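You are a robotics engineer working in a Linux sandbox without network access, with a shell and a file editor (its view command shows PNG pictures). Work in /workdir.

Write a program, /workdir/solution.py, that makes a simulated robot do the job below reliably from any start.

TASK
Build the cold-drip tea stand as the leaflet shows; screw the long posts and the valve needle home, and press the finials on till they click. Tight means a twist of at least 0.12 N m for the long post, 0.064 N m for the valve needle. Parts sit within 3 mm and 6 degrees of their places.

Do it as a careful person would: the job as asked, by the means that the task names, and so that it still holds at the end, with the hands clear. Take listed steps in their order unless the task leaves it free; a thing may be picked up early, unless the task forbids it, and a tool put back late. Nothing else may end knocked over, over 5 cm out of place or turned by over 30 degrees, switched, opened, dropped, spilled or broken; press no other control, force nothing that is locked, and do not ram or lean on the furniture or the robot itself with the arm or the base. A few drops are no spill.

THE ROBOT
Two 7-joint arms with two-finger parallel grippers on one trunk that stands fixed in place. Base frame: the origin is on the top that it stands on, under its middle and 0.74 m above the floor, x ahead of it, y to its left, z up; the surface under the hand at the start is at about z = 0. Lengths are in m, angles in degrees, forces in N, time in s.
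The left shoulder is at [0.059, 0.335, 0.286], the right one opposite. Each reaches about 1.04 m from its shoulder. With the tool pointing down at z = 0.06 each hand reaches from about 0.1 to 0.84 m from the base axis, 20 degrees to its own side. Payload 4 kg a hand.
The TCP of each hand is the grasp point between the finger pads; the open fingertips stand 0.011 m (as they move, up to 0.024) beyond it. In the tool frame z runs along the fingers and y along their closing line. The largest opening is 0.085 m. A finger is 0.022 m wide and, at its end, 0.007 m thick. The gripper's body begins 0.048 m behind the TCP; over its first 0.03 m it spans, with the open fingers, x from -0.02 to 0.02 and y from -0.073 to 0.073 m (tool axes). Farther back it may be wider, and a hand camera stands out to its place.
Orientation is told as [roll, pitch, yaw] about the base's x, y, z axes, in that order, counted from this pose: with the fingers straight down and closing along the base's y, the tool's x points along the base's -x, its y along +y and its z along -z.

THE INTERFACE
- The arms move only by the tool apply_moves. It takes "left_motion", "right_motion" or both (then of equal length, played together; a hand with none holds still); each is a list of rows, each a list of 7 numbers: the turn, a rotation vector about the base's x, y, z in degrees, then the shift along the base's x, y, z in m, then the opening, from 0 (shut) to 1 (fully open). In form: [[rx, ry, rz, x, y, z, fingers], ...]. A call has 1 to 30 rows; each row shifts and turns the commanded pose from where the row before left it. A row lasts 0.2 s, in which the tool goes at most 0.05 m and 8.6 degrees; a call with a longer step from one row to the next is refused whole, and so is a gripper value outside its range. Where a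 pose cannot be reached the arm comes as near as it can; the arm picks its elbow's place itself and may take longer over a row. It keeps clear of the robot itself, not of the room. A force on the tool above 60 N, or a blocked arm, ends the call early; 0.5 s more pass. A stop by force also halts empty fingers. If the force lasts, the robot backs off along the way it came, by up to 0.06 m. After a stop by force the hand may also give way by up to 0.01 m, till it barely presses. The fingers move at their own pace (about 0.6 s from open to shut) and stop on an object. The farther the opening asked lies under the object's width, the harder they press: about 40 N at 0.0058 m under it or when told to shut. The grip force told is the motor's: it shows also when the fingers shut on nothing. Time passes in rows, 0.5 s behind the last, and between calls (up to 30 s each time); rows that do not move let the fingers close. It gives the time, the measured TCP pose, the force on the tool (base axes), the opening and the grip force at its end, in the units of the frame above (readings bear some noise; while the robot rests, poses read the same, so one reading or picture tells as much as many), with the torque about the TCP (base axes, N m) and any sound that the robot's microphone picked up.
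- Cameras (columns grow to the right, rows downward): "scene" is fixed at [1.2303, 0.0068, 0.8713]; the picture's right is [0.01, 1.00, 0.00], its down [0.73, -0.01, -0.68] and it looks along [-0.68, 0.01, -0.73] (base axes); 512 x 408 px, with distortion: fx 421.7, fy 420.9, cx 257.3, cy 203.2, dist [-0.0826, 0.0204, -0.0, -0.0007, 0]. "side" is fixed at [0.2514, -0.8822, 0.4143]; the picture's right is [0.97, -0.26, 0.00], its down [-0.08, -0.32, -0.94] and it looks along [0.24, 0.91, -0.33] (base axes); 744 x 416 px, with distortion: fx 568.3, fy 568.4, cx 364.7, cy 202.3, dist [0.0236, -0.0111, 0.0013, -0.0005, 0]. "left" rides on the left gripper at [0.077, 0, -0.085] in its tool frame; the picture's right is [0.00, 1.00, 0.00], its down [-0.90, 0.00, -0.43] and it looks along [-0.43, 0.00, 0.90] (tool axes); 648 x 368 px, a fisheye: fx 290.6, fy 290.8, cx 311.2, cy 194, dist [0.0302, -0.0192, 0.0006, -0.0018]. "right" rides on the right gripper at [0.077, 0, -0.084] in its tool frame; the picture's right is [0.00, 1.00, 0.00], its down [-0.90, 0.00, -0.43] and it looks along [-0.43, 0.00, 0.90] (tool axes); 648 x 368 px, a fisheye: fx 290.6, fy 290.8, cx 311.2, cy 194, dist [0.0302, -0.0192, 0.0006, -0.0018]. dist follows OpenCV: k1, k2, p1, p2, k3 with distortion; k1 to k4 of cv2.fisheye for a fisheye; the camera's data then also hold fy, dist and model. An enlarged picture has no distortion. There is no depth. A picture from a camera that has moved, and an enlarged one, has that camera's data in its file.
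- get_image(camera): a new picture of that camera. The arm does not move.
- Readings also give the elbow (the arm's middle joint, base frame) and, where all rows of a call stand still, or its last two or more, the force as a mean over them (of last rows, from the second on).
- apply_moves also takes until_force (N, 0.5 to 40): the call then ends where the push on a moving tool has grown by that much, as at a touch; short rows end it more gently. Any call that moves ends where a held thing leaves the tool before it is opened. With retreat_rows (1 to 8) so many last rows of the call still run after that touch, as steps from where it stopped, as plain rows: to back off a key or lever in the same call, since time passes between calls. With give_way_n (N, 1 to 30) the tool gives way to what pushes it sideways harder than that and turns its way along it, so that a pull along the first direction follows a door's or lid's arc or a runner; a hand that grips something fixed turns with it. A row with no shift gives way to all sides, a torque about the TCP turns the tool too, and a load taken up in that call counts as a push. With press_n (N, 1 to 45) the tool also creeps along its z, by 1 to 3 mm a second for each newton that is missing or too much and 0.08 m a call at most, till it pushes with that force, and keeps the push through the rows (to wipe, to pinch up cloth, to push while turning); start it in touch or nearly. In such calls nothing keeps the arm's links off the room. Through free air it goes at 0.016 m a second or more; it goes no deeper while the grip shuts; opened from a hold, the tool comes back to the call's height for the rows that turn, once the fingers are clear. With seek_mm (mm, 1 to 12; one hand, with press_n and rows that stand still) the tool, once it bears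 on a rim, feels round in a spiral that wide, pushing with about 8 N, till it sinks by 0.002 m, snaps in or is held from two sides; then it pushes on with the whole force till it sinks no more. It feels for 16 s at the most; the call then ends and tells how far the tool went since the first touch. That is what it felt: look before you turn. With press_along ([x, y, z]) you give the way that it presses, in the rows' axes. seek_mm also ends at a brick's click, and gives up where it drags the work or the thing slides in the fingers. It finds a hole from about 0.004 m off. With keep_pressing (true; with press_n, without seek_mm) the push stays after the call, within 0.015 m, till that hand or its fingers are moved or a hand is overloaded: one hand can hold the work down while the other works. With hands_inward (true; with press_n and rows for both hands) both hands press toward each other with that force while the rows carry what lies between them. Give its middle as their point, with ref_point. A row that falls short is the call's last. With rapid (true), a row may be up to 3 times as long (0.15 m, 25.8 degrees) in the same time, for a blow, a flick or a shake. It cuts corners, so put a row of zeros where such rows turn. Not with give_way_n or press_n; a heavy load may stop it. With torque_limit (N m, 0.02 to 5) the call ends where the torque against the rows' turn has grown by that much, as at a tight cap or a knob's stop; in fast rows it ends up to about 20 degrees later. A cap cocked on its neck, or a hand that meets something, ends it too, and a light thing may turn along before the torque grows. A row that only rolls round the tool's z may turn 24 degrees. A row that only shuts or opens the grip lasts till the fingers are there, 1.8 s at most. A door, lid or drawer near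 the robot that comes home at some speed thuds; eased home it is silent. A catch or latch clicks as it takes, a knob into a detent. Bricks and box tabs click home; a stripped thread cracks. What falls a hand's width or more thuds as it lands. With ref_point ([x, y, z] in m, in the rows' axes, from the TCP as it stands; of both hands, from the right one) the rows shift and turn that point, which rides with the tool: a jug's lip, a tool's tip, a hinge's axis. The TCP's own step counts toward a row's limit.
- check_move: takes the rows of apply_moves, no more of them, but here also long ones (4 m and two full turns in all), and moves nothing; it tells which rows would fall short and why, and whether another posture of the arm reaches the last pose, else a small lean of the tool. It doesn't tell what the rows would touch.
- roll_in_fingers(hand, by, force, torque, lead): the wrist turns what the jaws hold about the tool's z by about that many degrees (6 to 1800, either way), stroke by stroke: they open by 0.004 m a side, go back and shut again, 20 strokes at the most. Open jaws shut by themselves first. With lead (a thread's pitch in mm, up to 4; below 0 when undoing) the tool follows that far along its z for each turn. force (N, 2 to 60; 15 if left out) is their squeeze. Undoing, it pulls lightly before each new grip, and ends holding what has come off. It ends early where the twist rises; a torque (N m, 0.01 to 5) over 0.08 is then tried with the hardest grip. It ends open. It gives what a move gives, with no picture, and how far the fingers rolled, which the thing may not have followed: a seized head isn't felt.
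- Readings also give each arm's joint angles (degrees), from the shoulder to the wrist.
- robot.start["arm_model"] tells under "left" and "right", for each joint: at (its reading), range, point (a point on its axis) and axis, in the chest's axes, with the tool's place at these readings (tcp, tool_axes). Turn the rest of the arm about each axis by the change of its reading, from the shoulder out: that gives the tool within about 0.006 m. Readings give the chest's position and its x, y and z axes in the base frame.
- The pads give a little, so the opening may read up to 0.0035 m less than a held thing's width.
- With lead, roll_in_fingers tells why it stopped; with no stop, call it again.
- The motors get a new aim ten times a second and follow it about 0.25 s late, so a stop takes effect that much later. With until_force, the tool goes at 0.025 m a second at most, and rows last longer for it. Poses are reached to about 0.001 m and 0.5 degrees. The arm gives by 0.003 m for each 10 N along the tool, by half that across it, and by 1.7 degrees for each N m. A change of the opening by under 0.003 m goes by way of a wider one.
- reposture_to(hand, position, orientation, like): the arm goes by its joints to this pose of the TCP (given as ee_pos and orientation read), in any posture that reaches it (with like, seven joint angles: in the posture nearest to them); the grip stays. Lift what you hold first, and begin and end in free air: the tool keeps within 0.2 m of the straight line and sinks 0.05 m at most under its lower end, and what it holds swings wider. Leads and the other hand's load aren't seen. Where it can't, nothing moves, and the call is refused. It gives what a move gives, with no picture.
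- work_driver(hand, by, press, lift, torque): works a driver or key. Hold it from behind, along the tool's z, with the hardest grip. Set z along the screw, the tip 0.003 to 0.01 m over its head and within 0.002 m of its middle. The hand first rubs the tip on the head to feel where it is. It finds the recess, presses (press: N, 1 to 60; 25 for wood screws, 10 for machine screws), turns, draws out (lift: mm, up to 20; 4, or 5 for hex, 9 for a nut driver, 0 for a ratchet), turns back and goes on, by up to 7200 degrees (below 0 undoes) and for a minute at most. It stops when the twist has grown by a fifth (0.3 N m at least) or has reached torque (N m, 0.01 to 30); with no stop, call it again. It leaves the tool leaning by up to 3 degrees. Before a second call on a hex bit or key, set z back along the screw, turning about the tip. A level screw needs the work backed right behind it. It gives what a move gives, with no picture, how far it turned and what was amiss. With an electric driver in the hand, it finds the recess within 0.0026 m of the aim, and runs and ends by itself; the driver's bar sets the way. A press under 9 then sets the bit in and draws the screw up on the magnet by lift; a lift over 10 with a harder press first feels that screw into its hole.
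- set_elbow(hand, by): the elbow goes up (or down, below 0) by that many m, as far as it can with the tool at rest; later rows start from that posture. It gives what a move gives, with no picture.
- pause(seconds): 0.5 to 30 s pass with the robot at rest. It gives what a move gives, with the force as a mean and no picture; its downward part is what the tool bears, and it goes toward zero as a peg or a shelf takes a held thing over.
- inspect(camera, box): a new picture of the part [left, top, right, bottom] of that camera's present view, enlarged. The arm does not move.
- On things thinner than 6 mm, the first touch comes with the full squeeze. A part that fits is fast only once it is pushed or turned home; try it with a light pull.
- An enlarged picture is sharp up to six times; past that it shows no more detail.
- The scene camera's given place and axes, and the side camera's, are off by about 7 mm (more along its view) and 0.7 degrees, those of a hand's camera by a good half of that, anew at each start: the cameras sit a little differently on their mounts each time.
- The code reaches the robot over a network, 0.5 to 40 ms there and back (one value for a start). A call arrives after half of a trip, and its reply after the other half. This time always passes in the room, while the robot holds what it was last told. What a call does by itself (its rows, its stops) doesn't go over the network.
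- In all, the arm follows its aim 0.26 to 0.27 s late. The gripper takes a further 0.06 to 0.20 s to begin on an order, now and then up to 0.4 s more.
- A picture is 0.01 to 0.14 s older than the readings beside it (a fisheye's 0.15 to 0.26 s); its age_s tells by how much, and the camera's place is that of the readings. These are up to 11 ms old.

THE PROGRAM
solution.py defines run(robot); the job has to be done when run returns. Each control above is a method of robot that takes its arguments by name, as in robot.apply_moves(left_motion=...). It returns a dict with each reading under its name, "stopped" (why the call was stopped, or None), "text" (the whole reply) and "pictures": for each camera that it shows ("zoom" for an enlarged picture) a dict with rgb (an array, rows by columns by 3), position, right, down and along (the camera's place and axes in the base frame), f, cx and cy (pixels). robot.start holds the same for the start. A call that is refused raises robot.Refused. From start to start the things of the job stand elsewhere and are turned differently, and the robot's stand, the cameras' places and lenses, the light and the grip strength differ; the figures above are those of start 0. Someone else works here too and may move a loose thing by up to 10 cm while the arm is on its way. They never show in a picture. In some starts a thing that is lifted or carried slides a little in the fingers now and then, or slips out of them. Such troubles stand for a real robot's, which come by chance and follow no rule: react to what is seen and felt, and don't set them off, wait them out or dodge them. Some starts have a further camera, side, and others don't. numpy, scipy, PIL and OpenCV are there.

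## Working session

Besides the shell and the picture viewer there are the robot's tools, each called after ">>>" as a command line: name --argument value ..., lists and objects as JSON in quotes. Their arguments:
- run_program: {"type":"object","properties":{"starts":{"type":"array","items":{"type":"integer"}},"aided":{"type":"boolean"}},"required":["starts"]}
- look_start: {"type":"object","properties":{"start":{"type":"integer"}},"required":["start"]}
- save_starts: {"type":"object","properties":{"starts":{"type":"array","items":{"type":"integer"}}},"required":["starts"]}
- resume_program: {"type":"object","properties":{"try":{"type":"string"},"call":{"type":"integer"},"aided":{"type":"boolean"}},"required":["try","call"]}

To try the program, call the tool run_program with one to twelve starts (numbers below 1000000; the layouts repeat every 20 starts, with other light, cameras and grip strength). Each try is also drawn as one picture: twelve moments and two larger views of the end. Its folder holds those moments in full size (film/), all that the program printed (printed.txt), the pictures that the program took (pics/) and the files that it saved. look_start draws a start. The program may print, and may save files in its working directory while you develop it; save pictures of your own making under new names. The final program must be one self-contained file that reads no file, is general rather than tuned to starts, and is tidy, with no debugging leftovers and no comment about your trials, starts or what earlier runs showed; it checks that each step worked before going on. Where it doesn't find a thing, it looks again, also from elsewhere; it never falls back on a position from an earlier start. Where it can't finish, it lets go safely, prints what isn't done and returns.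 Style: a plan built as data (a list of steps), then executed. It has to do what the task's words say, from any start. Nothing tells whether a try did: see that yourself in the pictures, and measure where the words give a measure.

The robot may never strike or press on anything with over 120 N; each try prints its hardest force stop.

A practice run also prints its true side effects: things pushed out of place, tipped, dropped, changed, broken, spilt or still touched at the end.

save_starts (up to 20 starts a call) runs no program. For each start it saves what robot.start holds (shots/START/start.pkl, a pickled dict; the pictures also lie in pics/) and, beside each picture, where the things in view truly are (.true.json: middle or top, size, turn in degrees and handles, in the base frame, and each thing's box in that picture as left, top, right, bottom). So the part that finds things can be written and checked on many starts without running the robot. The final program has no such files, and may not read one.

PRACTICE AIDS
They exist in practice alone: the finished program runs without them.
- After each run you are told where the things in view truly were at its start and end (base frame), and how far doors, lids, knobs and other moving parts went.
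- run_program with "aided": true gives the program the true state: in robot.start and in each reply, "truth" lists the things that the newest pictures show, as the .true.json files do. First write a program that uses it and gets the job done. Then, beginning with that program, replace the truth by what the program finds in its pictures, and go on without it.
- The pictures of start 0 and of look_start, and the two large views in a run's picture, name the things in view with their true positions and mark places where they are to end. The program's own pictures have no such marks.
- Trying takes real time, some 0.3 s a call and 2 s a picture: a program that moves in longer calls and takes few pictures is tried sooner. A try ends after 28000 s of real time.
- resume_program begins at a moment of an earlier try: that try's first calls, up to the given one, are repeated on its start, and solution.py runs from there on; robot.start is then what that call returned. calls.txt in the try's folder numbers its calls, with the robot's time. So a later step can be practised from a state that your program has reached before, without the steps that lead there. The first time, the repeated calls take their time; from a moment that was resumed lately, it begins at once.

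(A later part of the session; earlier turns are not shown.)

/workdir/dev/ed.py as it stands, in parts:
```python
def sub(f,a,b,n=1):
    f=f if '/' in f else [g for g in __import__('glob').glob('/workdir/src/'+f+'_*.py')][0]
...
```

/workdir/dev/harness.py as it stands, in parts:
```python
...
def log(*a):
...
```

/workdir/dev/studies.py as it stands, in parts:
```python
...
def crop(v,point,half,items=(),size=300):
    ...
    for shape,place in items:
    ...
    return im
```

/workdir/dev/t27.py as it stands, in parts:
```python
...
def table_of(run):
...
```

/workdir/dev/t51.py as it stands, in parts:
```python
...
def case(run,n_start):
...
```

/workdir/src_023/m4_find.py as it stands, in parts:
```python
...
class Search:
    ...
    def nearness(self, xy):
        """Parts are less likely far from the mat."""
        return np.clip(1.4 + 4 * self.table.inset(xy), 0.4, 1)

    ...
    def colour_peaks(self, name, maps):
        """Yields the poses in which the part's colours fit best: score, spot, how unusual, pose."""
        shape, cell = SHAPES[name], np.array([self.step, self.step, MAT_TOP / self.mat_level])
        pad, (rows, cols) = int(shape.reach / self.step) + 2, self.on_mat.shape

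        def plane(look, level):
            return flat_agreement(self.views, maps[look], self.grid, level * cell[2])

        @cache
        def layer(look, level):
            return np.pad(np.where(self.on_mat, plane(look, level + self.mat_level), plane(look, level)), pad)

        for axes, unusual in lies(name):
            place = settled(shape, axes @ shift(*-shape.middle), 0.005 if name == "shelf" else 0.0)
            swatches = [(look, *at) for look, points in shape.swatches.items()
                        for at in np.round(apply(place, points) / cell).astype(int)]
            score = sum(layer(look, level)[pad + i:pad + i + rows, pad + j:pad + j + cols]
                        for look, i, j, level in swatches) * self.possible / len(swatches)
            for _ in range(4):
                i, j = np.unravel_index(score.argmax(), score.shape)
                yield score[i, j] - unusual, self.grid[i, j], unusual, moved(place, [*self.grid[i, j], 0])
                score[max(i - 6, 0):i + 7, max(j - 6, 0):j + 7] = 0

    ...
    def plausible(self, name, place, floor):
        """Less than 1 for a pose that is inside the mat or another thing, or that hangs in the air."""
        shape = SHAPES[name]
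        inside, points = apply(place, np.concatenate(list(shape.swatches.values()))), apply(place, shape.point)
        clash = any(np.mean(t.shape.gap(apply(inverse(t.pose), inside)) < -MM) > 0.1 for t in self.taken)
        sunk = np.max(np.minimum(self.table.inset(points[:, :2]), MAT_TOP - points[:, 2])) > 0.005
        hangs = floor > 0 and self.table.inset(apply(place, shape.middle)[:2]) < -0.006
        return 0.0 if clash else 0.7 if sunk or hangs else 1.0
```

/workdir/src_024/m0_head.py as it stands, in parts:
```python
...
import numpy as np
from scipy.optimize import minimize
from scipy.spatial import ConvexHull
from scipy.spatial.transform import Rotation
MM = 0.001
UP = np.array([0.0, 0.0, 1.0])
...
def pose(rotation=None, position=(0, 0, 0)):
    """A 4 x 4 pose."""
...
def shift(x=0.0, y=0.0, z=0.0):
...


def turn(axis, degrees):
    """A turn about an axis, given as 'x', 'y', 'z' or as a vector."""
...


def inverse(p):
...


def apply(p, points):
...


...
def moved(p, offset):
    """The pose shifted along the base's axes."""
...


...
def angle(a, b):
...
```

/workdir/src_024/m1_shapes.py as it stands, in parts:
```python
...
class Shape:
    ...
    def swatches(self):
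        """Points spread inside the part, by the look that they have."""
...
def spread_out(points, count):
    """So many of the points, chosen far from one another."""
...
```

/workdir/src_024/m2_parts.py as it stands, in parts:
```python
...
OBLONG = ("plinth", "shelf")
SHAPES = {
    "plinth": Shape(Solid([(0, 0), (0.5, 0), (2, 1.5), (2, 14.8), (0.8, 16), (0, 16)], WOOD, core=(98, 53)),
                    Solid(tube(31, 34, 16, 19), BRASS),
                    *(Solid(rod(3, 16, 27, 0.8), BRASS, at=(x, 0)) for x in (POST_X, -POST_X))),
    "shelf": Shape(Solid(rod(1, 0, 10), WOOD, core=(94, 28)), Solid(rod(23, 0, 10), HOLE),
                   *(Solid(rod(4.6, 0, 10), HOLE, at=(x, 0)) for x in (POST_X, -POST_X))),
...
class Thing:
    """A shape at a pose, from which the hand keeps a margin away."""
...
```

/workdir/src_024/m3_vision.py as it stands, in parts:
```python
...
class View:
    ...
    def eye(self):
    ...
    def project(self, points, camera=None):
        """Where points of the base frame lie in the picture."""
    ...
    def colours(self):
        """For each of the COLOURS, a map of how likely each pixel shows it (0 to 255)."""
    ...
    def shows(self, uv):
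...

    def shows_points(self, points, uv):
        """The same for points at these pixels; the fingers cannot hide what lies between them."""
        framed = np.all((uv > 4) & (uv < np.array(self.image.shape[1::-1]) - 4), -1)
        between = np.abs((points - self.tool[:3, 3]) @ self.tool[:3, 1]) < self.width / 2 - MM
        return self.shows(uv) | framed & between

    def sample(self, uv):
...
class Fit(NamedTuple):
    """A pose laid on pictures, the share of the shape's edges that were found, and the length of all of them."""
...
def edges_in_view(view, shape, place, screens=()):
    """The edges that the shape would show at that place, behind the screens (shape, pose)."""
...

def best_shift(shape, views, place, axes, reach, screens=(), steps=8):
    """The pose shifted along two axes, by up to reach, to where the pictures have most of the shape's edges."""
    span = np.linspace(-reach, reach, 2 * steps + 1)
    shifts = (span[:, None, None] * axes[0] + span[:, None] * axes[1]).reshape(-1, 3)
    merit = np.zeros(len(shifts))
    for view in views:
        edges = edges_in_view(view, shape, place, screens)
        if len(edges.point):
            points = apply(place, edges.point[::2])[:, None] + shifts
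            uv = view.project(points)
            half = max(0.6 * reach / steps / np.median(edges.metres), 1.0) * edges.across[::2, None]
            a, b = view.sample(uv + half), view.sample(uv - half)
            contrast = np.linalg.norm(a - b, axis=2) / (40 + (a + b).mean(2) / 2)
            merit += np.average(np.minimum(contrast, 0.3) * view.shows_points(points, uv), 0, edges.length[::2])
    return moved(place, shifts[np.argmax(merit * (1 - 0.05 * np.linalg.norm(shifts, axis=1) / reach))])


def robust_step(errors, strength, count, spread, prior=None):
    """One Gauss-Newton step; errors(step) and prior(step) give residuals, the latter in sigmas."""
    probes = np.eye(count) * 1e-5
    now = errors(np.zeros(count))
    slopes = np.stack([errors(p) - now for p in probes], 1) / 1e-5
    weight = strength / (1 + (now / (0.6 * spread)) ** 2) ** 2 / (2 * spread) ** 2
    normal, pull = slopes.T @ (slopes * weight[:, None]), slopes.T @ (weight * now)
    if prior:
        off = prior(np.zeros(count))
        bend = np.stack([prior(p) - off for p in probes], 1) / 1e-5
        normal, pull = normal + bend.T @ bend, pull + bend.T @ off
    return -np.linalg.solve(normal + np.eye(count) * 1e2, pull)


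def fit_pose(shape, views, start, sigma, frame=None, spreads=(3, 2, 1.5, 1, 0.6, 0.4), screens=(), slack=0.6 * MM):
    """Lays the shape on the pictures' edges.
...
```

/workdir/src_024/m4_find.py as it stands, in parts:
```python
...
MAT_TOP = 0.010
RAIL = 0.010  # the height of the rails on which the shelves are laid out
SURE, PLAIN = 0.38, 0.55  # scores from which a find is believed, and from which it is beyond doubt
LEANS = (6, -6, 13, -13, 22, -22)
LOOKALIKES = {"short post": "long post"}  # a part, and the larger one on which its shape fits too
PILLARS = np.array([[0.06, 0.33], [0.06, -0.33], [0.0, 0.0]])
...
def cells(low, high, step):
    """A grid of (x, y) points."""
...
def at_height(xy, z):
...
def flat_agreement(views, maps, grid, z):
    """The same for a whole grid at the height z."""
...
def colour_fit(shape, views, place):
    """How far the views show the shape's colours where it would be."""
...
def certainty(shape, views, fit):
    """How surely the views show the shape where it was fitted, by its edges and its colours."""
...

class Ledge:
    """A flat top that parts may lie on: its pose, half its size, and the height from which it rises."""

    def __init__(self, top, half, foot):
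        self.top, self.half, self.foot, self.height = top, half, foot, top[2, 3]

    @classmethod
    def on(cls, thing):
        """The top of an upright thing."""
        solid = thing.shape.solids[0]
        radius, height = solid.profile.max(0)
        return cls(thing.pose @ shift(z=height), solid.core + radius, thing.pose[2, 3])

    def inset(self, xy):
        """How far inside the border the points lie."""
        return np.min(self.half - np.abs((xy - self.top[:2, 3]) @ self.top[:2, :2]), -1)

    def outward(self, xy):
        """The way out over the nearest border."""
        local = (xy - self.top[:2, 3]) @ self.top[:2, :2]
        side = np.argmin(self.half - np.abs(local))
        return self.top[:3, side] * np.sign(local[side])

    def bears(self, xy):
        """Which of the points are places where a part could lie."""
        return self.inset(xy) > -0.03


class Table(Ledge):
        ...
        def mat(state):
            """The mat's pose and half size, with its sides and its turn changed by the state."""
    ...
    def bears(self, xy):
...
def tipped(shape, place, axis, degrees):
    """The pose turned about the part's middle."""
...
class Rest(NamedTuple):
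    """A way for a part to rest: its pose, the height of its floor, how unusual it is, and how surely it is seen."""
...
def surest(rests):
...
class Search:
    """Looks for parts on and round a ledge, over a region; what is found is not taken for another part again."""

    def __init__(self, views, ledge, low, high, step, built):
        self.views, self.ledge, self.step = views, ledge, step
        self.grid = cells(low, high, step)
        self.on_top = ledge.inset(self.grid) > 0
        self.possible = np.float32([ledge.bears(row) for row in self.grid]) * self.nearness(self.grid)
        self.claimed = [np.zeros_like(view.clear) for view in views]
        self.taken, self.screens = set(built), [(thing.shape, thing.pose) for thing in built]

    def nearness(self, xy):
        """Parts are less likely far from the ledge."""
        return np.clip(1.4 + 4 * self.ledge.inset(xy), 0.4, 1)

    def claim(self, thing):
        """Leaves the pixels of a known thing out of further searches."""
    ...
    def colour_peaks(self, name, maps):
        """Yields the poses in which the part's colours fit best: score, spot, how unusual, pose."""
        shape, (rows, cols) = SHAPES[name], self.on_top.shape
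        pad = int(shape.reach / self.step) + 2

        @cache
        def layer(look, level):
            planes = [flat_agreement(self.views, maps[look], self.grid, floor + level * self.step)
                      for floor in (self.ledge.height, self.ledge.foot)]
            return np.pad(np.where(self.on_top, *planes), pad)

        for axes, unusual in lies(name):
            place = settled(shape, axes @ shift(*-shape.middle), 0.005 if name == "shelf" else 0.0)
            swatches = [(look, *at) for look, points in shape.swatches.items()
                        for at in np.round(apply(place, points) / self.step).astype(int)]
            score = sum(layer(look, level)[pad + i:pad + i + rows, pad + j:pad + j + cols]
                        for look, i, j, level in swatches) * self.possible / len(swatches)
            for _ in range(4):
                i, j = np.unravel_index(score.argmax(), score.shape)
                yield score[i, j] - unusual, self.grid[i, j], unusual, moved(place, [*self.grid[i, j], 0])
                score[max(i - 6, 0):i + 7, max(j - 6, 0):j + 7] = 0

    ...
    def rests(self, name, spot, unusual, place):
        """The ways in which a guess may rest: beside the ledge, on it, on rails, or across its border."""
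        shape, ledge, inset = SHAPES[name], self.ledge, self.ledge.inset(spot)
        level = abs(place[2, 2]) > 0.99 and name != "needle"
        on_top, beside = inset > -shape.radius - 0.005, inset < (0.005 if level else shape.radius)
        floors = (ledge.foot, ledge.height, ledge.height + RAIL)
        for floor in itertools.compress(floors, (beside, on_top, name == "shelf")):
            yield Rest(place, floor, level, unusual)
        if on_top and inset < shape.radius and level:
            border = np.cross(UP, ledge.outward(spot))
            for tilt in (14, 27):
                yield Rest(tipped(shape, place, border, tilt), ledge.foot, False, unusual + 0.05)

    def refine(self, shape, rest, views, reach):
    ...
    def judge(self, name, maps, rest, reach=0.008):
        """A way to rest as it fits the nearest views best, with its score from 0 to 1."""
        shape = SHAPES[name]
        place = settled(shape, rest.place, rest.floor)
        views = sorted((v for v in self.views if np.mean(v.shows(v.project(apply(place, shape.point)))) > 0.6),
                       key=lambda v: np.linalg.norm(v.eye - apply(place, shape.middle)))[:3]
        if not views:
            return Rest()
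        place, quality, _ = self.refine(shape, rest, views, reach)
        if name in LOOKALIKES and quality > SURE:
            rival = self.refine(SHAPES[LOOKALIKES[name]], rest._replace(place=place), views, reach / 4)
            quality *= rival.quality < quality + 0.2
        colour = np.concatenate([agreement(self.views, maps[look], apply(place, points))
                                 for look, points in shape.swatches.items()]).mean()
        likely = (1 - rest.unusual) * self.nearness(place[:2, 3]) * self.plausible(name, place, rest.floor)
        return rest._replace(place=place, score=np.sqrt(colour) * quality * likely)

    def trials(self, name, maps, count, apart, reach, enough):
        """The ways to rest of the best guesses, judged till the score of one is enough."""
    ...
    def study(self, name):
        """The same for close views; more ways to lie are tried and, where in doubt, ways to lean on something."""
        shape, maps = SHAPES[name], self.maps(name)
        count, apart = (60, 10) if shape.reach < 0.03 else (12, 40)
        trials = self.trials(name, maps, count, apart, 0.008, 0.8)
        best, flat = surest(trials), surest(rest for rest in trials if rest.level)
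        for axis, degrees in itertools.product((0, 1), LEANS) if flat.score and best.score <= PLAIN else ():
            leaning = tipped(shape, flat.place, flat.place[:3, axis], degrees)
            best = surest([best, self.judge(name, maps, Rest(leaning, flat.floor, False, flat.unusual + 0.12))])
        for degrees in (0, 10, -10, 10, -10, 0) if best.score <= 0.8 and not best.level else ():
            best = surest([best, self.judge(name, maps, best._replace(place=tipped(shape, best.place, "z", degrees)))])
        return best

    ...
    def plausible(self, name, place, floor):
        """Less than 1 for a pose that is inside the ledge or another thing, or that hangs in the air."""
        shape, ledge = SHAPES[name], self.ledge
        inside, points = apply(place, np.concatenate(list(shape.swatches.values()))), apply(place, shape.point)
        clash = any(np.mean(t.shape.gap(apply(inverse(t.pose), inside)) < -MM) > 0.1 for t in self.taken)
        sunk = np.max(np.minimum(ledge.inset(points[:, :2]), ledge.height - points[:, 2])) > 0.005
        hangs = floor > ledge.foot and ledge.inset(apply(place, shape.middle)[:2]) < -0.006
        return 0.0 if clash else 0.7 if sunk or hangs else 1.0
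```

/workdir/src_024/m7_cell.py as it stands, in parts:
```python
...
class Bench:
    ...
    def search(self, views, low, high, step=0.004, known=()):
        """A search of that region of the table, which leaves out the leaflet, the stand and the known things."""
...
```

```bash
cd /workdir && cat > dev/roam.py <<'E'
def edge_contrast(shape, views, place, shifts, tolerance, screens=(), most=0.3, every=2):
    merit = np.zeros(len(shifts))
    for view in views:
        edges = edges_in_view(view, shape, place, screens)
        if len(edges.point):
            points = apply(place, edges.point[::every])[:, None] + shifts
            uv = view.project(points)
            half = max(tolerance / np.median(edges.metres), 1.0) * edges.across[::every, None]
            a, b = view.sample(uv + half), view.sample(uv - half)
            contrast = np.linalg.norm(a - b, axis=2) / (40 + (a + b).mean(2) / 2)
            merit += np.average(np.minimum(contrast, most) * view.shows_points(points, uv), 0, edges.length[::every])
    return merit
def all_leans(name):
    spacing = 12 if SHAPES[name].reach > 0.043 else 18
    oblong = name in OBLONG
    return [turn("z", way) @ turn("y", tilt) @ turn("z", spin - way)
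            for tilt in ([0,12,24,36] if oblong else sorted({*range(0, 181, spacing), 90}))
            for way in np.linspace(0, 360, int(360 * np.sin(np.radians(tilt)) / spacing) + 1, endpoint=False)
            for spin in range(0, 180 if oblong else 1, 10)]
PR=dict(N=20000,K=200,KL=3000,most=0.15,tol=0.003,top=24,verbose=0)
def gaps_to(things, points):
    return np.min([t.shape.gap(apply(inverse(t.pose), points)) for t in things], 0)
def roam(s, name, solids, top_z):
    shape=SHAPES[name]; step=0.004; t0=time.time()
    pad=int(shape.reach/step)+2
    low,high=s.grid[0,0]-pad*step,s.grid[-1,-1]+pad*step
    grid=cells(low,high,step); zs=np.arange(-pad*step,top_z+(2*pad+1)*step,step)
    maps=s.maps(name)
    colour={look:np.stack([flat_agreement(s.views,maps[look],grid,z) for z in zs],-1) for look in maps}
    points=np.stack([at_height(grid,z) for z in zs],2)
    gap=np.float32(gaps_to(solids,points))
    from scipy.ndimage import uniform_filter
    dense=uniform_filter(sum(colour.values())*(gap>0),int(shape.radius*1.4/step) if name!='shelf' else 9)
    inner=np.zeros(gap.shape,bool); inner[pad:-pad,pad:-pad,pad:-pad]=True
    dense*=inner&(gap>-0.002 if name!='shelf' else 1)&(gap<shape.reach+0.012)
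    spots=np.argsort(-dense.ravel())[:PR['N']]; spots=spots[dense.ravel()[spots]>0.3*dense.max()]
    strides=np.array(gap.strides)//gap.itemsize; points=points.reshape(-1,3); gap=gap.ravel(); colour={k:v.ravel() for k,v in colour.items()}
    t1=time.time(); peaks=[]; hull=spread_out(shape.hull,40)
    for axes in all_leans(name):
        place=axes@shift(*-shape.middle)
        def read(volume,at,pts): return volume[at[:,None]+np.round(apply(place,pts)/step).astype(int)@strides]
        touch=read(gap,spots,hull).min(1)
        at=spots[(touch>-0.006)&(touch<0.012)]
        if not len(at): continue
        col=np.concatenate([read(colour[look],at,p) for look,p in shape.swatches.items()],1).mean(1)
        keep=np.argsort(-col)[:PR['KL'] if abs(axes[2,2])>.999 and name!='shelf' else PR['K']]; at,col=at[keep],col[keep]
        mid=points[at[0]]
        merit=np.sqrt(col)*edge_contrast(shape,s.views,moved(place,mid),points[at]-mid,PR['tol'],most=PR['most'],every=3)
        for _ in range(3):
            k=merit.argmax(); peaks.append((merit[k],moved(place,points[at[k]]))); merit[np.linalg.norm(points[at]-points[at[k]],axis=1)<0.012]=0
    t2=time.time(); chosen=[]
    for m,place in sorted(peaks,key=lambda p:-p[0]):
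        mid=apply(place,shape.middle)
        if len(chosen)<PR['top'] and not any(np.linalg.norm(apply(c,shape.middle)-mid)<0.012 and angle(c[:3,2],place[:3,2])<20 and (name!='shelf' or angle(c[:3,0],place[:3,0])<15) for c in chosen): chosen.append(place)
    def trial(place):
        fit=fit_pose(shape,s.views,place,[4,4,4,10,10,10],spreads=(4,3,2,1.5,1),screens=s.screens)
        place=fit.place
        views=[v for v in s.views if np.mean(v.shows(v.project(apply(place,shape.point))))>0.6]
        fits=[fit_pose(shape,[v],place,[2,2,.7,2.5,2.5,2],spreads=(1.2,.8,.6),screens=s.screens) for v in views]
        if len(fits)<2: return (0,place,0,0,0)
        q=np.average([f.quality for f in fits],weights=[f.length+1e-6 for f in fits])
        touch=gaps_to(solids,apply(place,shape.hull)).min()
        c=colour_fit(shape,views,place)
        return (q*np.sqrt(max(c,.3))*(-0.004<touch<0.012),place,q,c,touch)
    out=sorted((trial(p)+(k,) for k,p in enumerate(chosen)),key=lambda r:-r[0])
    t3=time.time()
    if PR['verbose']: print(f'      spots {len(spots)} t {t1-t0:.1f} {t2-t1:.1f} {t3-t2:.1f}')
    return out
E
cat > dev/t53.py <<'E'
exec(open('/workdir/dev/t51.py').read().split("if __name__")[0]); exec(open('/workdir/dev/roam.py').read())
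PR['verbose']=1
for a in [a for a in sys.argv[1:] if '=' in a]: k,v=a.split('='); PR[k]=eval(v)
ims=[]
for a in [a for a in sys.argv[1:] if '=' not in a]:
    run,n,*other=a.split(':'); run=run if '_' in run else '024_start'+run
    name,vs,things,built,T,onstand,spot=case(run,int(n)); table=table_of(run)
    d=vs[-1].d; leaflet=[Thing(n,p) for n,p in d['things'] if n=='leaflet']
    line=[l for l in open(f'runs/{run}/log.txt') if ' look ' in l and int(l[1:5])==vs[0].n][0]
    mid=np.array([float(x) for x in re.search(r'look \w+ \[(.*?)\]',line)[1].split()])*MM; reach=max(.04,int(re.search(r' r(\d+)',line)[1])*MM-.04)
    things=[x for x in things if x in built or not (x.name==name and (np.linalg.norm(x.middle-mid)<0.003 or onstand and np.linalg.norm(x.pose[:3,3]-spot)<.002))]
    name=other[0] if other else name
    s=Search(vs,table,mid[:2]-reach,mid[:2]+reach,.002,built)
    for x in leaflet+things: s.claim(x)
    out=roam(s,name,[*table.things,*leaflet,*things],max([.03]+[apply(t.pose,UP*t.shape.height)[2] for t in built]) if onstand else .03)
    print(a,name,'truth',{(tuple(t['centre']),t['tilt']) for t in T if np.linalg.norm(np.array(t['centre'])-mid)<.2})
    for sc,place,q,c,touch,k in out[:3]: print(f'   s{sc:.2f} q{q:.2f} c{c:.2f} touch{touch*1000:.1f} rank{k}',apply(place,SHAPES[name].middle).round(4),round(angle(place[:3,2],UP)),flush=True)
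    if out: ims+=[crop(v,apply(out[0][1],SHAPES[name].middle),SHAPES[name].reach*1.5,[(SHAPES[name],out[0][1])]) for v in (vs*3)[:3]]
grid(ims,6,300,os.environ.get('OUT','pics/sv.png'))
E
for r in 024_start271 024_start256 024_start267 024_start248 023_start254 023_start257  023_start241; do echo $r $(grep -h "> study" runs/$r/log.txt | sed 's/  */ /g' | awk '{print $2,$6}' | cut -d'(' -f1 | tr '\n' ';' | cut -c1-400); done
```

```text
024_start271 47 spreader;161 long;259 beaker;341 dripper;370 dripper;400 dripper;410 spreader;429 dripper;463 dripper;493 dripper;524 dripper;533 spreader;553 dripper;586 dripper;615 dripper;645 dripper;655 spreader;674 dripper;708 dripper;738 dripper;769 dripper;778 spreader;798 dripper;831 dripper;860 dripper;890 dripper;900 spreader;919 dripper;953 dripper;983 dripper;1672.9] z=;1704.2] z=;1735.9] z=;
024_start256 46 shelf;160 long;317 beaker;400 beaker;431 shelf;458 dripper;488 strainer;530 strainer;559 strainer;589 strainer;609 strainer;642 strainer;672 strainer;703 strainer;723 strainer;757 strainer;786 strainer;816 strainer;836 strainer;869 strainer;899 strainer;930 strainer;950 strainer;984 strainer;1708.0] z=;1750.0] z=;1801.4] z=;1863.1] z=;1911.8] z=;1957.5] z=;2002.3] z=;
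024_start267 179 long;256 coaster;370 spreader;400 spreader;462 short;558 shelf;586 finial;616 finial;657 finial;735 needle;748 needle;769 needle;808 needle;820 needle;833 needle;
024_start248 201 long;234 long;294 coaster;326 beaker;355 shelf;385 dripper;427 dripper;454 dripper;502 strainer;529 spreader;570 spreader;599 short;631 short;659 shelf;689 finial;720 finial;752 tank;781 needle;821 needle;850 needle;922 lid;
023_start254 264 dripper;276 dripper;288 dripper;301 dripper;314 dripper;327 dripper;
023_start257 150 long;343 spreader;425 short;473 finial;503 finial;580 needle;592 needle;604 needle;617 needle;630 needle;643 needle;
023_start241 46 short;77 short;107 short;350 strainer;379 strainer;409 strainer;419 short;459 strainer;469 short;498 strainer;508 short;538 strainer;547 short;557 finial;600 strainer;630 strainer;661 strainer;670 short;710 strainer;719 short;749 strainer;758 short;789 strainer;799 finial;839 strainer;849 short;878 strainer;888 short;918 strainer;927 short;967 strainer;976 short;1626.3] z=;1642.8] post;1682.3]
```

```bash
cd /workdir && export OMP_NUM_THREADS=1; (OUT=pics/a.png python3 dev/t53.py 271:341 271:370 256:530 256:559 241:46 241:77 241:384 241:414 241:493 023_start241:350 > /tmp/a.txt 2>&1 & OUT=pics/b.png python3 dev/t53.py 243:317 252:276 254:147 250:350 250:350:coaster 256:317 256:400 248:201 > /tmp/b.txt 2>&1; wait); cat /tmp/a.txt /tmp/b.txt | cut -c1-200
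```

```text
      spots 3183 t 0.3 1.7 2.4
271:341 dripper truth {((0.446, 0.217, 0.036), 121)}
   s0.82 q0.88 c0.86 touch-0.5 rank0 [0.446  0.2168 0.0349] 120
   s0.80 q0.87 c0.86 touch-0.5 rank1 [0.4459 0.2168 0.035 ] 120
   s0.47 q0.54 c0.77 touch-2.3 rank13 [0.4589 0.201  0.0231] 59
      spots 2568 t 0.3 1.7 2.5
271:370 dripper truth {((0.446, 0.217, 0.036), 121)}
   s0.89 q0.93 c0.90 touch-0.3 rank0 [0.4462 0.2169 0.0353] 119
   s0.83 q0.89 c0.87 touch0.3 rank1 [0.446  0.2171 0.0358] 120
   s0.46 q0.57 c0.66 touch-2.3 rank7 [0.459  0.201  0.0234] 59
      spots 3276 t 0.2 1.9 3.3
256:530 strainer truth {((0.443, -0.078, 0.042), 112)}
   s0.61 q0.81 c0.57 touch0.3 rank10 [ 0.4428 -0.0781  0.0422] 111
   s0.24 q0.33 c0.55 touch1.0 rank0 [ 0.4382 -0.0709  0.0405] 56
   s0.23 q0.30 c0.61 touch-1.3 rank12 [ 0.4516 -0.0724  0.028 ] 53
      spots 3785 t 0.2 1.9 3.1
256:559 strainer truth {((0.443, -0.078, 0.042), 112)}
   s0.71 q0.90 c0.62 touch0.8 rank5 [ 0.4425 -0.0779  0.0426] 112
   s0.49 q0.61 c0.64 touch0.5 rank9 [ 0.4423 -0.0789  0.0426] 118
   s0.32 q0.40 c0.62 touch-1.3 rank4 [ 0.4431 -0.0775  0.0349] 128
      spots 2504 t 0.3 3.1 1.8
241:46 short post truth {((0.379, 0.172, 0.03), 61)}
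   s0.84 q0.98 c0.74 touch-0.3 rank0 [0.3786 0.1715 0.0305] 61
   s0.69 q0.85 c0.65 touch-1.3 rank1 [0.3892 0.161  0.0223] 119
   s0.55 q0.70 c0.62 touch-1.3 rank16 [0.3823 0.1677 0.0277] 119
      spots 2161 t 0.3 3.0 1.9
241:77 short post truth {((0.379, 0.172, 0.03), 61)}
   s0.70 q0.78 c0.80 touch-0.3 rank0 [0.3782 0.1709 0.0298] 63
   s0.60 q0.67 c0.80 touch-2.3 rank7 [0.3776 0.1757 0.0248] 54
   s0.56 q0.65 c0.75 touch-0.3 rank1 [0.379  0.1697 0.0338] 55
      spots 2280 t 0.3 3.0 2.2
241:384 short post truth {((0.379, 0.172, 0.03), 61)}
   s0.74 q0.93 c0.63 touch0.5 rank0 [0.3789 0.1715 0.0309] 61
   s0.59 q0.81 c0.54 touch-1.3 rank1 [0.3895 0.1611 0.0228] 119
   s0.48 q0.68 c0.50 touch-1.3 rank9 [0.3824 0.1681 0.0283] 119
      spots 1897 t 0.3 3.0 2.1
241:414 short post truth {((0.379, 0.172, 0.03), 61)}
   s0.77 q0.95 c0.64 touch-1.0 rank0 [0.3785 0.1715 0.0297] 61
   s0.61 q0.82 c0.55 touch-1.8 rank1 [0.3891 0.1609 0.0215] 119
   s0.49 q0.67 c0.54 touch-1.3 rank15 [0.3819 0.168  0.0272] 118
      spots 2116 t 0.3 3.0 2.2
241:493 short post truth {((0.379, 0.172, 0.03), 61)}
   s0.75 q0.97 c0.60 touch-0.5 rank0 [0.3787 0.1713 0.03  ] 61
   s0.59 q0.83 c0.51 touch-1.3 rank1 [0.3894 0.1608 0.0219] 119
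   s0.51 q0.72 c0.50 touch-1.3 rank12 [0.3823 0.1677 0.0274] 119
      spots 2665 t 0.2 1.9 3.0
023_start241:350 strainer truth {((0.418, 0.126, 0.039), 162)}
   s0.79 q0.97 c0.67 touch4.0 rank0 [0.4177 0.1252 0.04  ] 162
   s0.47 q0.58 c0.66 touch-1.3 rank1 [0.4164 0.1272 0.0316] 166
   s0.44 q0.54 c0.66 touch-0.5 rank3 [0.4207 0.1246 0.0372] 152
      spots 20000 t 3.1 21.6 4.9
243:317 shelf truth {((0.422, 0.044, 0.131), 26)}
   s0.38 q0.48 c0.60 touch-3.8 rank0 [0.4068 0.0284 0.122 ] 26
   s0.36 q0.46 c0.61 touch1.9 rank1 [0.4374 0.0579 0.1384] 26
   s0.18 q0.24 c0.57 touch2.8 rank20 [0.4344 0.0644 0.128 ] 19
      spots 5647 t 1.3 2.1 3.2
252:276 beaker truth {((0.462, 0.036, 0.07), 0)}
   s0.51 q0.93 c0.08 touch-1.0 rank0 [0.4619 0.0363 0.0693] 180
   s0.24 q0.44 c0.10 touch2.3 rank2 [0.4587 0.0348 0.0725] 180
   s0.19 q0.36 c0.10 touch1.0 rank5 [0.4598 0.0439 0.0774] 163
      spots 14822 t 1.2 5.9 3.2
254:147 long post truth {((0.399, 0.024, 0.086), 0)}
   s0.72 q0.97 c0.55 touch-0.5 rank0 [0.3988 0.0246 0.0858] 0
   s0.67 q0.93 c0.51 touch-2.3 rank1 [0.3987 0.0246 0.0657] 180
   s0.53 q0.71 c0.55 touch-2.3 rank2 [0.3987 0.0246 0.0786] 180
      spots 7714 t 1.4 2.2 3.3
250:350 beaker truth {((0.477, 0.051, 0.065), 19)}
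   s0.21 q0.39 c0.29 touch-3.8 rank2 [0.4704 0.0518 0.0661] 176
   s0.19 q0.35 c0.26 touch-2.3 rank10 [0.4719 0.0544 0.0688] 4
   s0.17 q0.31 c0.20 touch-2.3 rank1 [0.467  0.0594 0.074 ] 165
      spots 11938 t 1.0 1.5 2.3
250:350:coaster coaster truth {((0.477, 0.051, 0.065), 19)}
   s0.32 q0.41 c0.59 touch-3.8 rank0 [0.5307 0.0506 0.0359] 32
   s0.30 q0.37 c0.66 touch-2.3 rank21 [0.5289 0.0498 0.0397] 49
   s0.30 q0.39 c0.58 touch-2.3 rank16 [0.5368 0.0458 0.0319] 131
      spots 6149 t 1.3 2.0 3.8
256:317 beaker truth {((0.476, 0.006, 0.064), 16)}
   s0.53 q0.96 c0.24 touch-0.8 rank2 [0.4751 0.0055 0.0634] 165
   s0.51 q0.93 c0.21 touch-1.0 rank1 [0.4751 0.0056 0.0632] 16
   s0.24 q0.43 c0.24 touch-2.1 rank5 [ 0.4764 -0.0022  0.0573] 3
      spots 7906 t 1.2 2.0 3.5
256:400 beaker truth {((0.476, 0.006, 0.064), 16)}
   s0.53 q0.96 c0.26 touch-0.5 rank0 [0.4754 0.0054 0.0643] 164
   s0.51 q0.92 c0.24 touch-1.0 rank1 [0.475  0.0053 0.0645] 16
   s0.18 q0.33 c0.18 touch-2.3 rank18 [ 0.4823 -0.006   0.0554] 14
      spots 20000 t 1.7 5.9 4.2
248:201 long post truth {((0.496, 0.179, 0.086), 0)}
   s0.36 q0.41 c0.77 touch-2.3 rank2 [0.5299 0.0622 0.025 ] 81
   s0.32 q0.36 c0.79 touch-2.3 rank19 [0.4416 0.0487 0.025 ] 94
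   s0.28 q0.32 c0.77 touch-2.3 rank10 [0.4511 0.158  0.0261] 87
```

```bash
cd /workdir && cat dev/ed.py && diff src/m4_find.py src_024/m4_find.py && sed -n '/^class Table/,/^def find_leaflet/p' src_023/m4_find.py && grep -n "ledge\|Ledge" src/m*.py | grep -v "^src/m4"
```

```text
def sub(f,a,b,n=1):
    f=f if '/' in f else [g for g in __import__('glob').glob('/workdir/src/'+f+'_*.py')][0]
    s=open(f).read(); assert s.count(a)>=1,(f,a); assert n==0 or s.count(a)==1,('twice',f,a); open(f,'w').write(s.replace(a,b))
class Table:
    """The table's top and the blue mat on it."""

    STEP = 0.002

    def __init__(self, views):
        grid = cells(*WORK_AREA, self.STEP)
        blue = flat_agreement(views, [v.likeness(["mat"]) for v in views], grid, MAT_TOP)
        points = grid[self.largest_patch(blue > 0.5)]
        yaw = cv2.minAreaRect(np.float32(points))[2]
        low, high = np.percentile(points @ turn("z", yaw)[:2, :2], [0.3, 99.7], axis=0)
        maps = [cv2.GaussianBlur(v.likeness(["mat"]) - v.likeness(["table"]), (0, 0), 1) for v in views]

        def mat(state):
            """The mat's pose and half size, with its sides and its turn changed by the state."""
            ends = np.array([low, high]) + state[:4].reshape(2, 2) * 0.004
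            return turn("z", yaw + state[4] / 2) @ shift(*ends.mean(0), MAT_TOP), (ends[1] - ends[0]) / 2

        _, best = climb(lambda s: contrast(views, maps, [mat(s)[0]], mat(s)[1], [2, 5])[0], np.zeros(5))
        self.mat, self.half = mat(best)
        top = flat_agreement(views, [v.likeness(["mat", "table", "paper"]) for v in views], grid, 0.0)
        corners = cv2.convexHull(np.float32(grid[self.largest_patch(top > 0.6)]))[:, 0]
        self.inward = unit(np.roll(corners, -1, 0) - corners)[:, ::-1] * [-1, 1]
        self.edges = np.sum(corners * self.inward, 1)
        self.bare = np.any([v.lay_flat(v.likeness(["mat"]), grid, MAT_TOP) > 0.45 for v in views], 0) & (blue > 0.2)
        slab = Shape(Solid(rod(1, -30, 0), ("mat",), core=self.half / MM - 1))
        self.things = [Thing("table", np.eye(4), margin=0.0), Thing("mat", self.mat, slab, margin=0.0)]

    @staticmethod
    def largest_patch(mask):
        solid = cv2.morphologyEx(np.uint8(mask), cv2.MORPH_OPEN, np.ones((7, 7), np.uint8))
        _, labels, stats, _ = cv2.connectedComponentsWithStats(cv2.dilate(solid, np.ones((15, 15), np.uint8)))
        return (labels == 1 + stats[1:, cv2.CC_STAT_AREA].argmax()) & (solid > 0)

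    def inset(self, xy):
        """How far inside the mat's border the points lie."""
        return np.min(self.half - np.abs((xy - self.mat[:2, 3]) @ self.mat[:2, :2]), -1)

    def account_for(self, thing):
        """Counts the mat under and next to a thing that is known as bare."""
        grid = cells(*WORK_AREA, self.STEP)
        near = thing.shape.gap(apply(inverse(thing.pose), at_height(grid, MAT_TOP + MM))) < 0.014
        self.bare |= near & (self.inset(grid) > 0)

    def is_bare(self, xy):
        """Which of the points are on the mat and were seen with nothing unknown on them."""
        cell = np.clip(np.round((xy - WORK_AREA[0]) / self.STEP).astype(int), 0, np.array(self.bare.shape) - 1)
        return self.bare[cell[..., 0], cell[..., 1]]

    def outward(self, xy):
        """The way out over the mat's nearest border."""
        local = (xy - self.mat[:2, 3]) @ self.mat[:2, :2]
        side = np.argmin(self.half - np.abs(local))
        return self.mat[:3, side] * np.sign(local[side])

    def bears(self, xy):
        """Which of the points are places where a part could lie."""
        on_top = np.all(xy @ self.inward.T - self.edges > -0.01, -1)
        return on_top & (np.linalg.norm(xy[..., None, :] - PILLARS, axis=-1).min(-1) > 0.06)

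    def off_the_brink(self, xy):
        """The way in from the table's nearest edge, and how far the point is short of a safe distance from it."""
        gaps = self.inward @ xy - self.edges
        return np.r_[self.inward[gaps.argmin()], 0], 0.13 - gaps.min()


def find_leaflet(views):
src/m7_cell.py:171:                best = surest([best, Search(views, Ledge.on(thing), *region, self.built).study(part.name)])
```

```bash
cd /workdir && python3 - <<'E'
exec(open('/workdir/dev/ed.py').read())
new=open('src/m4_find.py').read(); old=open('src_023/m4_find.py').read()
table=old[old.index('class Table:'):old.index('def find_leaflet')]
new=new[:new.index('class Ledge:')]+table+new[new.index('def find_leaflet'):]
open('src/m4_find.py','w').write(new)
sub('m4','LEANS = (6, -6, 13, -13, 22, -22)\n','')
sub('m4','"""Looks for parts on and round a ledge, over a region; what','"""Looks for parts that lie on the table, over a region; what')
sub('m4','''    def __init__(self, views, ledge, low, high, step, built):
        self.views, self.ledge, self.step = views, ledge, step
        self.grid = cells(low, high, step)
        self.on_top = ledge.inset(self.grid) > 0
        self.possible = np.float32([ledge.bears(row) for row in self.grid]) * self.nearness(self.grid)
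''','''    def __init__(self, views, table, low, high, step, built):
        self.views, self.table, self.step = views, table, step
        self.grid = cells(low, high, step)
        self.on_mat = table.inset(self.grid) > 0
        self.possible = np.float32([table.bears(row) for row in self.grid]) * self.nearness(self.grid)
''')
sub('m4','''far from the ledge."""
        return np.clip(1.4 + 4 * self.ledge.inset(xy), 0.4, 1)''','''far from the mat."""
        return np.clip(1.4 + 4 * self.table.inset(xy), 0.4, 1)''')
sub('m4','self.on_top.shape','self.on_mat.shape')
sub('m4','''floor + level * self.step)
                      for floor in (self.ledge.height, self.ledge.foot)]
            return np.pad(np.where(self.on_top, *planes), pad)''','''floor + level * self.step)
                      for floor in (MAT_TOP, 0.0)]
            return np.pad(np.where(self.on_mat, *planes), pad)''')
sub('m4','''        """The ways in which a guess may rest: beside the ledge, on it, on rails, or across its border."""
        shape, ledge, inset = SHAPES[name], self.ledge, self.ledge.inset(spot)
        level = abs(place[2, 2]) > 0.99 and name != "needle"
        on_top, beside = inset > -shape.radius - 0.005, inset < (0.005 if level else shape.radius)
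        floors = (ledge.foot, ledge.height, ledge.height + RAIL)
        for floor in itertools.compress(floors, (beside, on_top, name == "shelf")):
            yield Rest(place, floor, level, unusual)
        if on_top and inset < shape.radius and level:
            border = np.cross(UP, ledge.outward(spot))
            for tilt in (14, 27):
                yield Rest(tipped(shape, place, border, tilt), ledge.foot, False, unusual + 0.05)
''','''        """The ways in which a guess may rest: beside the mat, on it, on rails, or across its border."""
        shape, inset = SHAPES[name], self.table.inset(spot)
        level = abs(place[2, 2]) > 0.99 and name != "needle"
        on_mat, beside = inset > -shape.radius - 0.005, inset < (0.005 if level else shape.radius)
        for floor in itertools.compress((0.0, MAT_TOP, MAT_TOP + RAIL), (beside, on_mat, name == "shelf")):
            yield Rest(place, floor, level, unusual)
        if on_mat and inset < shape.radius and level:
            border = np.cross(UP, self.table.outward(spot))
            for tilt in (14, 27):
                yield Rest(tipped(shape, place, border, tilt), 0.0, False, unusual + 0.05)
''')
sub('m4','''        """The same for close views; more ways to lie are tried and, where in doubt, ways to lean on something."""
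''','''        """The same for close views, with more ways to lie."""
''')
sub('m4','''        trials = self.trials(name, maps, count, apart, 0.008, 0.8)
        best, flat = surest(trials), surest(rest for rest in trials if rest.level)
        for axis, degrees in itertools.product((0, 1), LEANS) if flat.score and best.score <= PLAIN else ():
            leaning = tipped(shape, flat.place, flat.place[:3, axis], degrees)
            best = surest([best, self.judge(name, maps, Rest(leaning, flat.floor, False, flat.unusual + 0.12))])
''','''        best = surest(self.trials(name, maps, count, apart, 0.008, 0.8))
''')
sub('m4','''        """Less than 1 for a pose that is inside the ledge or another thing, or that hangs in the air."""
        shape, ledge = SHAPES[name], self.ledge
''','''        """Less than 1 for a pose that is inside the mat or another thing, or that hangs in the air."""
        shape, table = SHAPES[name], self.table
''')
sub('m4','np.minimum(ledge.inset(points[:, :2]), ledge.height - points[:, 2])','np.minimum(table.inset(points[:, :2]), MAT_TOP - points[:, 2])')
sub('m4','floor > ledge.foot and ledge.inset(','floor > 0 and table.inset(')
s=open('src/m4_find.py').read().rstrip('\n')+'''


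def leanings(name):
    """The part's axes for all the ways in which it may lean, some degrees apart."""
    apart, oblong = 12 if SHAPES[name].reach > 0.043 else 18, name in OBLONG
    return [turn("z", way) @ turn("y", tilt) @ turn("z", spin - way)
            for tilt in (range(0, 37, apart) if oblong else sorted({*range(0, 181, apart), 90}))
            for way in np.linspace(0, 360, int(360 * np.sin(np.radians(tilt)) / apart) + 1, endpoint=False)
            for spin in range(0, 180 if oblong else 1, 10)]


class Hunt:
    """Looks in a search's views and region for a part that may lean on any of the things or lie on top of them."""

    STEP = 0.004

    def __init__(self, search, name, things):
        self.name, self.shape, self.things = name, SHAPES[name], things
        self.views, self.screens = search.views, search.screens
        self.heart = next(iter(self.shape.swatches.values())).mean(0)
        pad = int(np.linalg.norm(self.shape.point - self.heart, axis=1).max() / self.STEP) + 2
        grid = cells(search.grid[0, 0] - (pad + 4) * self.STEP, search.grid[-1, -1] + (pad + 4) * self.STEP, self.STEP)
        top = max([0.03, *(apply(place, shape.point)[:, 2].max() for shape, place in self.screens)])
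        heights = np.arange(-pad, top / self.STEP + 2 * pad) * self.STEP
        self.origin = np.r_[grid[0, 0], heights[0]]
        self.gaps = np.dstack([np.float32(self.gap(at_height(grid, z))) for z in heights])
        self.colours = {look: np.dstack([flat_agreement(self.views, maps, grid, z) for z in heights])
                        for look, maps in search.maps(name).items()}
        body = next(iter(self.colours.values())) * (self.gaps > 0)
        body = uniform_filter(body, min(int(1.4 * self.shape.radius / self.STEP), 9))[pad:-pad, pad:-pad, pad:-pad]
        self.spots = pad + np.argwhere(body > max(0.3 * body.max(), np.sort(body, None)[-20000:][0]))

    def gap(self, points):
        return np.min([thing.shape.gap(apply(inverse(thing.pose), points)) for thing in self.things], 0)

    def read(self, volume, spots, points):
        """For each of the spots, the volume's values at the points round it."""
        strides = np.array(volume.strides) // volume.itemsize
        return volume.ravel()[(spots @ strides)[:, None] + np.round(points / self.STEP).astype(int) @ strides]

    def peaks(self):
        """Yields (merit, pose) for the places where the part, leaning in each way, touches something and shows best."""
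        shape, outline = self.shape, spread_out(self.shape.hull, 40)
        for axes in leanings(self.name):
            place = axes @ shift(*-self.heart)
            spots = self.spots[np.abs(self.read(self.gaps, self.spots, apply(place, outline)).min(1) - 3 * MM) < 9 * MM]
            if not len(spots):
                continue
            colour = np.hstack([self.read(self.colours[look], spots, apply(place, points))
                                for look, points in shape.swatches.items()]).mean(1)
            best = np.argsort(-colour)[:3000 if abs(axes[2, 2]) > 0.999 and self.name not in OBLONG else 200]
            at = self.origin + spots[best] * self.STEP
            merit = np.sqrt(colour[best]) * edge_contrast(shape, self.views, moved(place, at[0]), at - at[0], 3 * MM, 0.15)
            for _ in range(3):
                yield merit.max(), moved(place, at[merit.argmax()])
                merit[np.linalg.norm(at - at[merit.argmax()], axis=1) < 0.012] = 0

    def judge(self, start):
        """The pose near start that fits the views best, with its score from 0 to 1."""
        shape = self.shape
        place = fit_pose(shape, self.views, start, [4, 4, 4, 10, 10, 10], spreads=(4, 3, 2, 1.5, 1),
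                         screens=self.screens).place
        views = [view for view in self.views if view.frames(shape, place)]
        if len(views) < 2 or not -0.004 < self.gap(apply(place, shape.hull)).min() < 0.012:
            return Rest(place)
        fits = [fit_pose(shape, [view], place, [2, 2, 0.7, 2.5, 2.5, 2], spreads=(1.2, 0.8, 0.6), screens=self.screens)
                for view in views]
        quality = np.average([fit.quality for fit in fits], weights=[fit.length + 1e-6 for fit in fits])
        likely = 0.9 - 0.1 * angle(place[:3, 2], UP) / 180
        return Rest(place, score=likely * certainty(shape, views, Fit(place, quality, 0.0)))

    def find(self):
        """How the part lies: the best of the peaks, or that one moved along itself or turned end for end."""
        shape, starts = self.shape, []
        marks = np.array([shape.middle, shape.middle + np.eye(3)[0 if self.name in OBLONG else 2] * 0.03])
        for _, place in sorted(self.peaks(), key=lambda peak: -peak[0]):
            if len(starts) < 24 and all(np.abs(apply(place - other, marks)).max() > 0.01 for other in starts):
                starts.append(place)
        rests = sorted(map(self.judge, starts), key=attrgetter("score"))[-3:]
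        waist = shift(*self.heart)
        for place, *_ in list(rests):
            rests += [self.judge(best_shift(shape, self.views, place, place[:3, [0, 2]].T, shape.reach / 3, self.screens)),
                      self.judge(place @ waist @ turn("x", 180) @ inverse(waist))]
        return surest(rests)
'''
open('src/m4_find.py','w').write(s)
sub('m4','''        views = sorted((v for v in self.views if np.mean(v.shows(v.project(apply(place, shape.point)))) > 0.6),
                       key=lambda v: np.linalg.norm(v.eye - apply(place, shape.middle)))[:3]
''','''        views = sorted((view for view in self.views if view.frames(shape, place)),
                       key=lambda view: np.linalg.norm(view.eye - apply(place, shape.middle)))[:3]
''')
sub('m3','''    def shows_points(self, points, uv):
        """The same for points''','''    def frames(self, shape, place):
        """Whether it shows most of a shape at that place."""
        return np.mean(self.shows(self.project(apply(place, shape.point)))) > 0.6

    def shows_points(self, points, uv):
        """Whether it shows the points''')
sub('m3','Whether it shows the points at these pixels;','Whether it shows the points, which lie at the pixels uv;')
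s=open('src/m3_vision.py').read()
a,b=s.index('def best_shift'),s.index('def robust_step')
s=s[:a]+'''def edge_contrast(shape, views, place, shifts, width, most, screens=()):
    """For each shift of the pose: the mean contrast across the shape's edges, from width inside to width outside."""
    merit = np.zeros(len(shifts))
    for view in views:
        edges = edges_in_view(view, shape, place, screens)
        if len(edges.point):
            points = apply(place, edges.point[::2])[:, None] + shifts
            uv = view.project(points)
            half = max(width / np.median(edges.metres), 1.0) * edges.across[::2, None]
            a, b = view.sample(uv + half), view.sample(uv - half)
            contrast = np.linalg.norm(a - b, axis=2) / (40 + (a + b).mean(2) / 2)
            merit += np.average(np.minimum(contrast, most) * view.shows_points(points, uv), 0, edges.length[::2])
    return merit


def best_shift(shape, views, place, axes, reach, screens=(), steps=8):
    """The pose shifted along two axes, by up to reach, to where the pictures have most of the shape's edges."""
    span = np.linspace(-reach, reach, 2 * steps + 1)
    shifts = (span[:, None, None] * axes[0] + span[:, None] * axes[1]).reshape(-1, 3)
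    merit = edge_contrast(shape, views, place, shifts, 0.6 * reach / steps, 0.3, screens)
    return moved(place, shifts[np.argmax(merit * (1 - 0.05 * np.linalg.norm(shifts, axis=1) / reach))])


'''+s[b:]
open('src/m3_vision.py','w').write(s)
sub('m0','from scipy.optimize import minimize\n','from scipy.ndimage import uniform_filter\nfrom scipy.optimize import minimize\n')
E
cat > dev/t54.py <<'E'
# study + hunt on logged studies: run:n[:other name]
exec(open('/workdir/dev/t51.py').read().split("if __name__")[0])
def setup(a):
    run,n,*other=a.split(':'); run=run if '_' in run else '024_start'+run
    name,vs,things,built,T,onstand,spot=case(run,int(n)); table=table_of(run)
    if not vs: return None
    d=vs[-1].d; leaflet=[Thing(n,p) for n,p in d['things'] if n=='leaflet']
    line=[l for l in open(f'runs/{run}/log.txt') if ' look ' in l and int(l[1:5])==vs[0].n][0]
    mid=np.array([float(x) for x in re.search(r'look \w+ \[(.*?)\]',line)[1].split()])*MM; reach=max(.04,int(re.search(r' r(\d+)',line)[1])*MM-.04)
    things=[x for x in things if x in built or not (x.name==name and (np.linalg.norm(x.middle-mid)<0.003 or onstand and np.linalg.norm(x.pose[:3,3]-spot)<.002))]
    name=other[0] if other else name
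    s=Search(vs,table,mid[:2]-reach,mid[:2]+reach,.002,built)
    for x in leaflet+things: s.claim(x)
    T=[t for v in vs for t in (v.d['truth']['things'] if isinstance(v.d['truth'],dict) else v.d['truth']) if NAMES.get(t['name'])==name and np.linalg.norm(np.array(t['centre'])-mid)<.2]
    return name,s,[*table.things,*leaflet,*things],T
def show(name,r,T):
    if r.place is None: return 'none'
    c=apply(r.place,SHAPES[name].middle); t=min(T,key=lambda t:np.linalg.norm(c-t['centre'])) if T else None
    return f"s{r.score:.2f} T{angle(r.place[:3,2],UP):.0f}"+(f"/{t['tilt']} e{np.linalg.norm(c-t['centre'])*1000:.1f}" if t else f' {c.round(3)}')
if sys.argv[0].endswith('t54.py'):
  ims=[]
  for a in sys.argv[1:]:
    name,s,solids,T=setup(a); t0=time.time(); r0=s.study(name); t1=time.time(); r=Hunt(s,name,solids).find()
    import resource
    print(a,name,'| study',show(name,r0,T),f'{t1-t0:.0f}s | hunt',show(name,r,T),f'{time.time()-t1:.0f}s',resource.getrusage(0).ru_maxrss//1024,flush=True)
    if r.place is not None: ims+=[crop(v,apply(r.place,SHAPES[name].middle),SHAPES[name].reach*1.5,[(SHAPES[name],r.place)]) for v in (s.views*3)[:3]]
  grid(ims,6,300,os.environ.get('OUT','pics/sv.png'))
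E
export OMP_NUM_THREADS=1; (OUT=pics/a.png python3 dev/t54.py 271:341 271:370 256:530 256:559 241:46 241:77 241:384 023_start241:350 267:735 267:769 023_start257:580 023_start254:264 254:147:coaster 252:276:finial > /tmp/a.txt 2>&1 & OUT=pics/b.png python3 dev/t54.py 243:317 243:410 252:276 254:147 256:317 256:400 248:201 256:609 > /tmp/b.txt 2>&1; wait); cat /tmp/a.txt /tmp/b.txt | cut -c1-200
```

```text
271:341 dripper | study s0.28 T63/121 e5.8 3s | hunt s0.69 T120/121 e1.1 5s 180
271:370 dripper | study s0.25 T64/121 e7.1 3s | hunt s0.73 T119/121 e0.7 5s 180
256:530 strainer | study s0.22 T78/112 e19.0 2s | hunt s0.52 T111/112 e0.3 6s 206
256:559 strainer | study s0.22 T0/112 e11.3 1s | hunt s0.60 T112/112 e0.7 6s 206
241:46 short post | study s0.37 T87/61 e17.2 2s | hunt s0.73 T61/61 e0.9 6s 206
241:77 short post | study s0.33 T85/61 e15.9 2s | hunt s0.68 T62/61 e1.3 5s 206
241:384 short post | study s0.23 T89/61 e18.2 2s | hunt s0.65 T61/61 e1.1 6s 206
023_start241:350 strainer | study s0.35 T180/162 e8.6 2s | hunt s0.65 T162/162 e1.5 5s 206
267:735 needle | study s0.40 T90 [0.453 0.184 0.009] 1s | hunt s0.64 T96 [0.452 0.181 0.015] 5s 206
267:769 needle | study s0.37 T91 [0.452 0.184 0.02 ] 1s | hunt s0.64 T93 [0.452 0.182 0.012] 5s 206
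023_start257:580 needle | study s0.40 T89 [0.421 0.217 0.008] 1s | hunt s0.66 T83 [0.422 0.214 0.006] 5s 206
023_start254:264 dripper | study s0.62 T91/90 e0.9 3s | hunt s0.64 T91/90 e2.1 4s 206
254:147:coaster coaster | study none 0s | hunt s0.54 T3 [0.478 0.031 0.021] 4s 206
252:276:finial finial | study none 0s | hunt s0.15 T74 [0.43  0.021 0.03 ] 3s 206
243:317 shelf | study none 1s | hunt s0.68 T26/26 e1.0 28s 171
243:410 shelf | study none 2s | hunt s0.73 T26/26 e1.3 26s 171
252:276 beaker | study none 0s | hunt none 1s 175
254:147 long post | study s0.12 T0/0 e27.7 1s | hunt s0.65 T0/0 e0.7 10s 189
256:317 beaker | study s0.02 T0/16 e63.2 0s | hunt s0.46 T16/16 e1.3 6s 201
256:400 beaker | study none 0s | hunt none 1s 201
248:201 long post | study none 1s | hunt s0.23 T111/0 e100.6 9s 201
256:609 strainer | study s0.21 T76/112 e18.4 2s | hunt s0.52 T112/112 e0.7 7s 201
```

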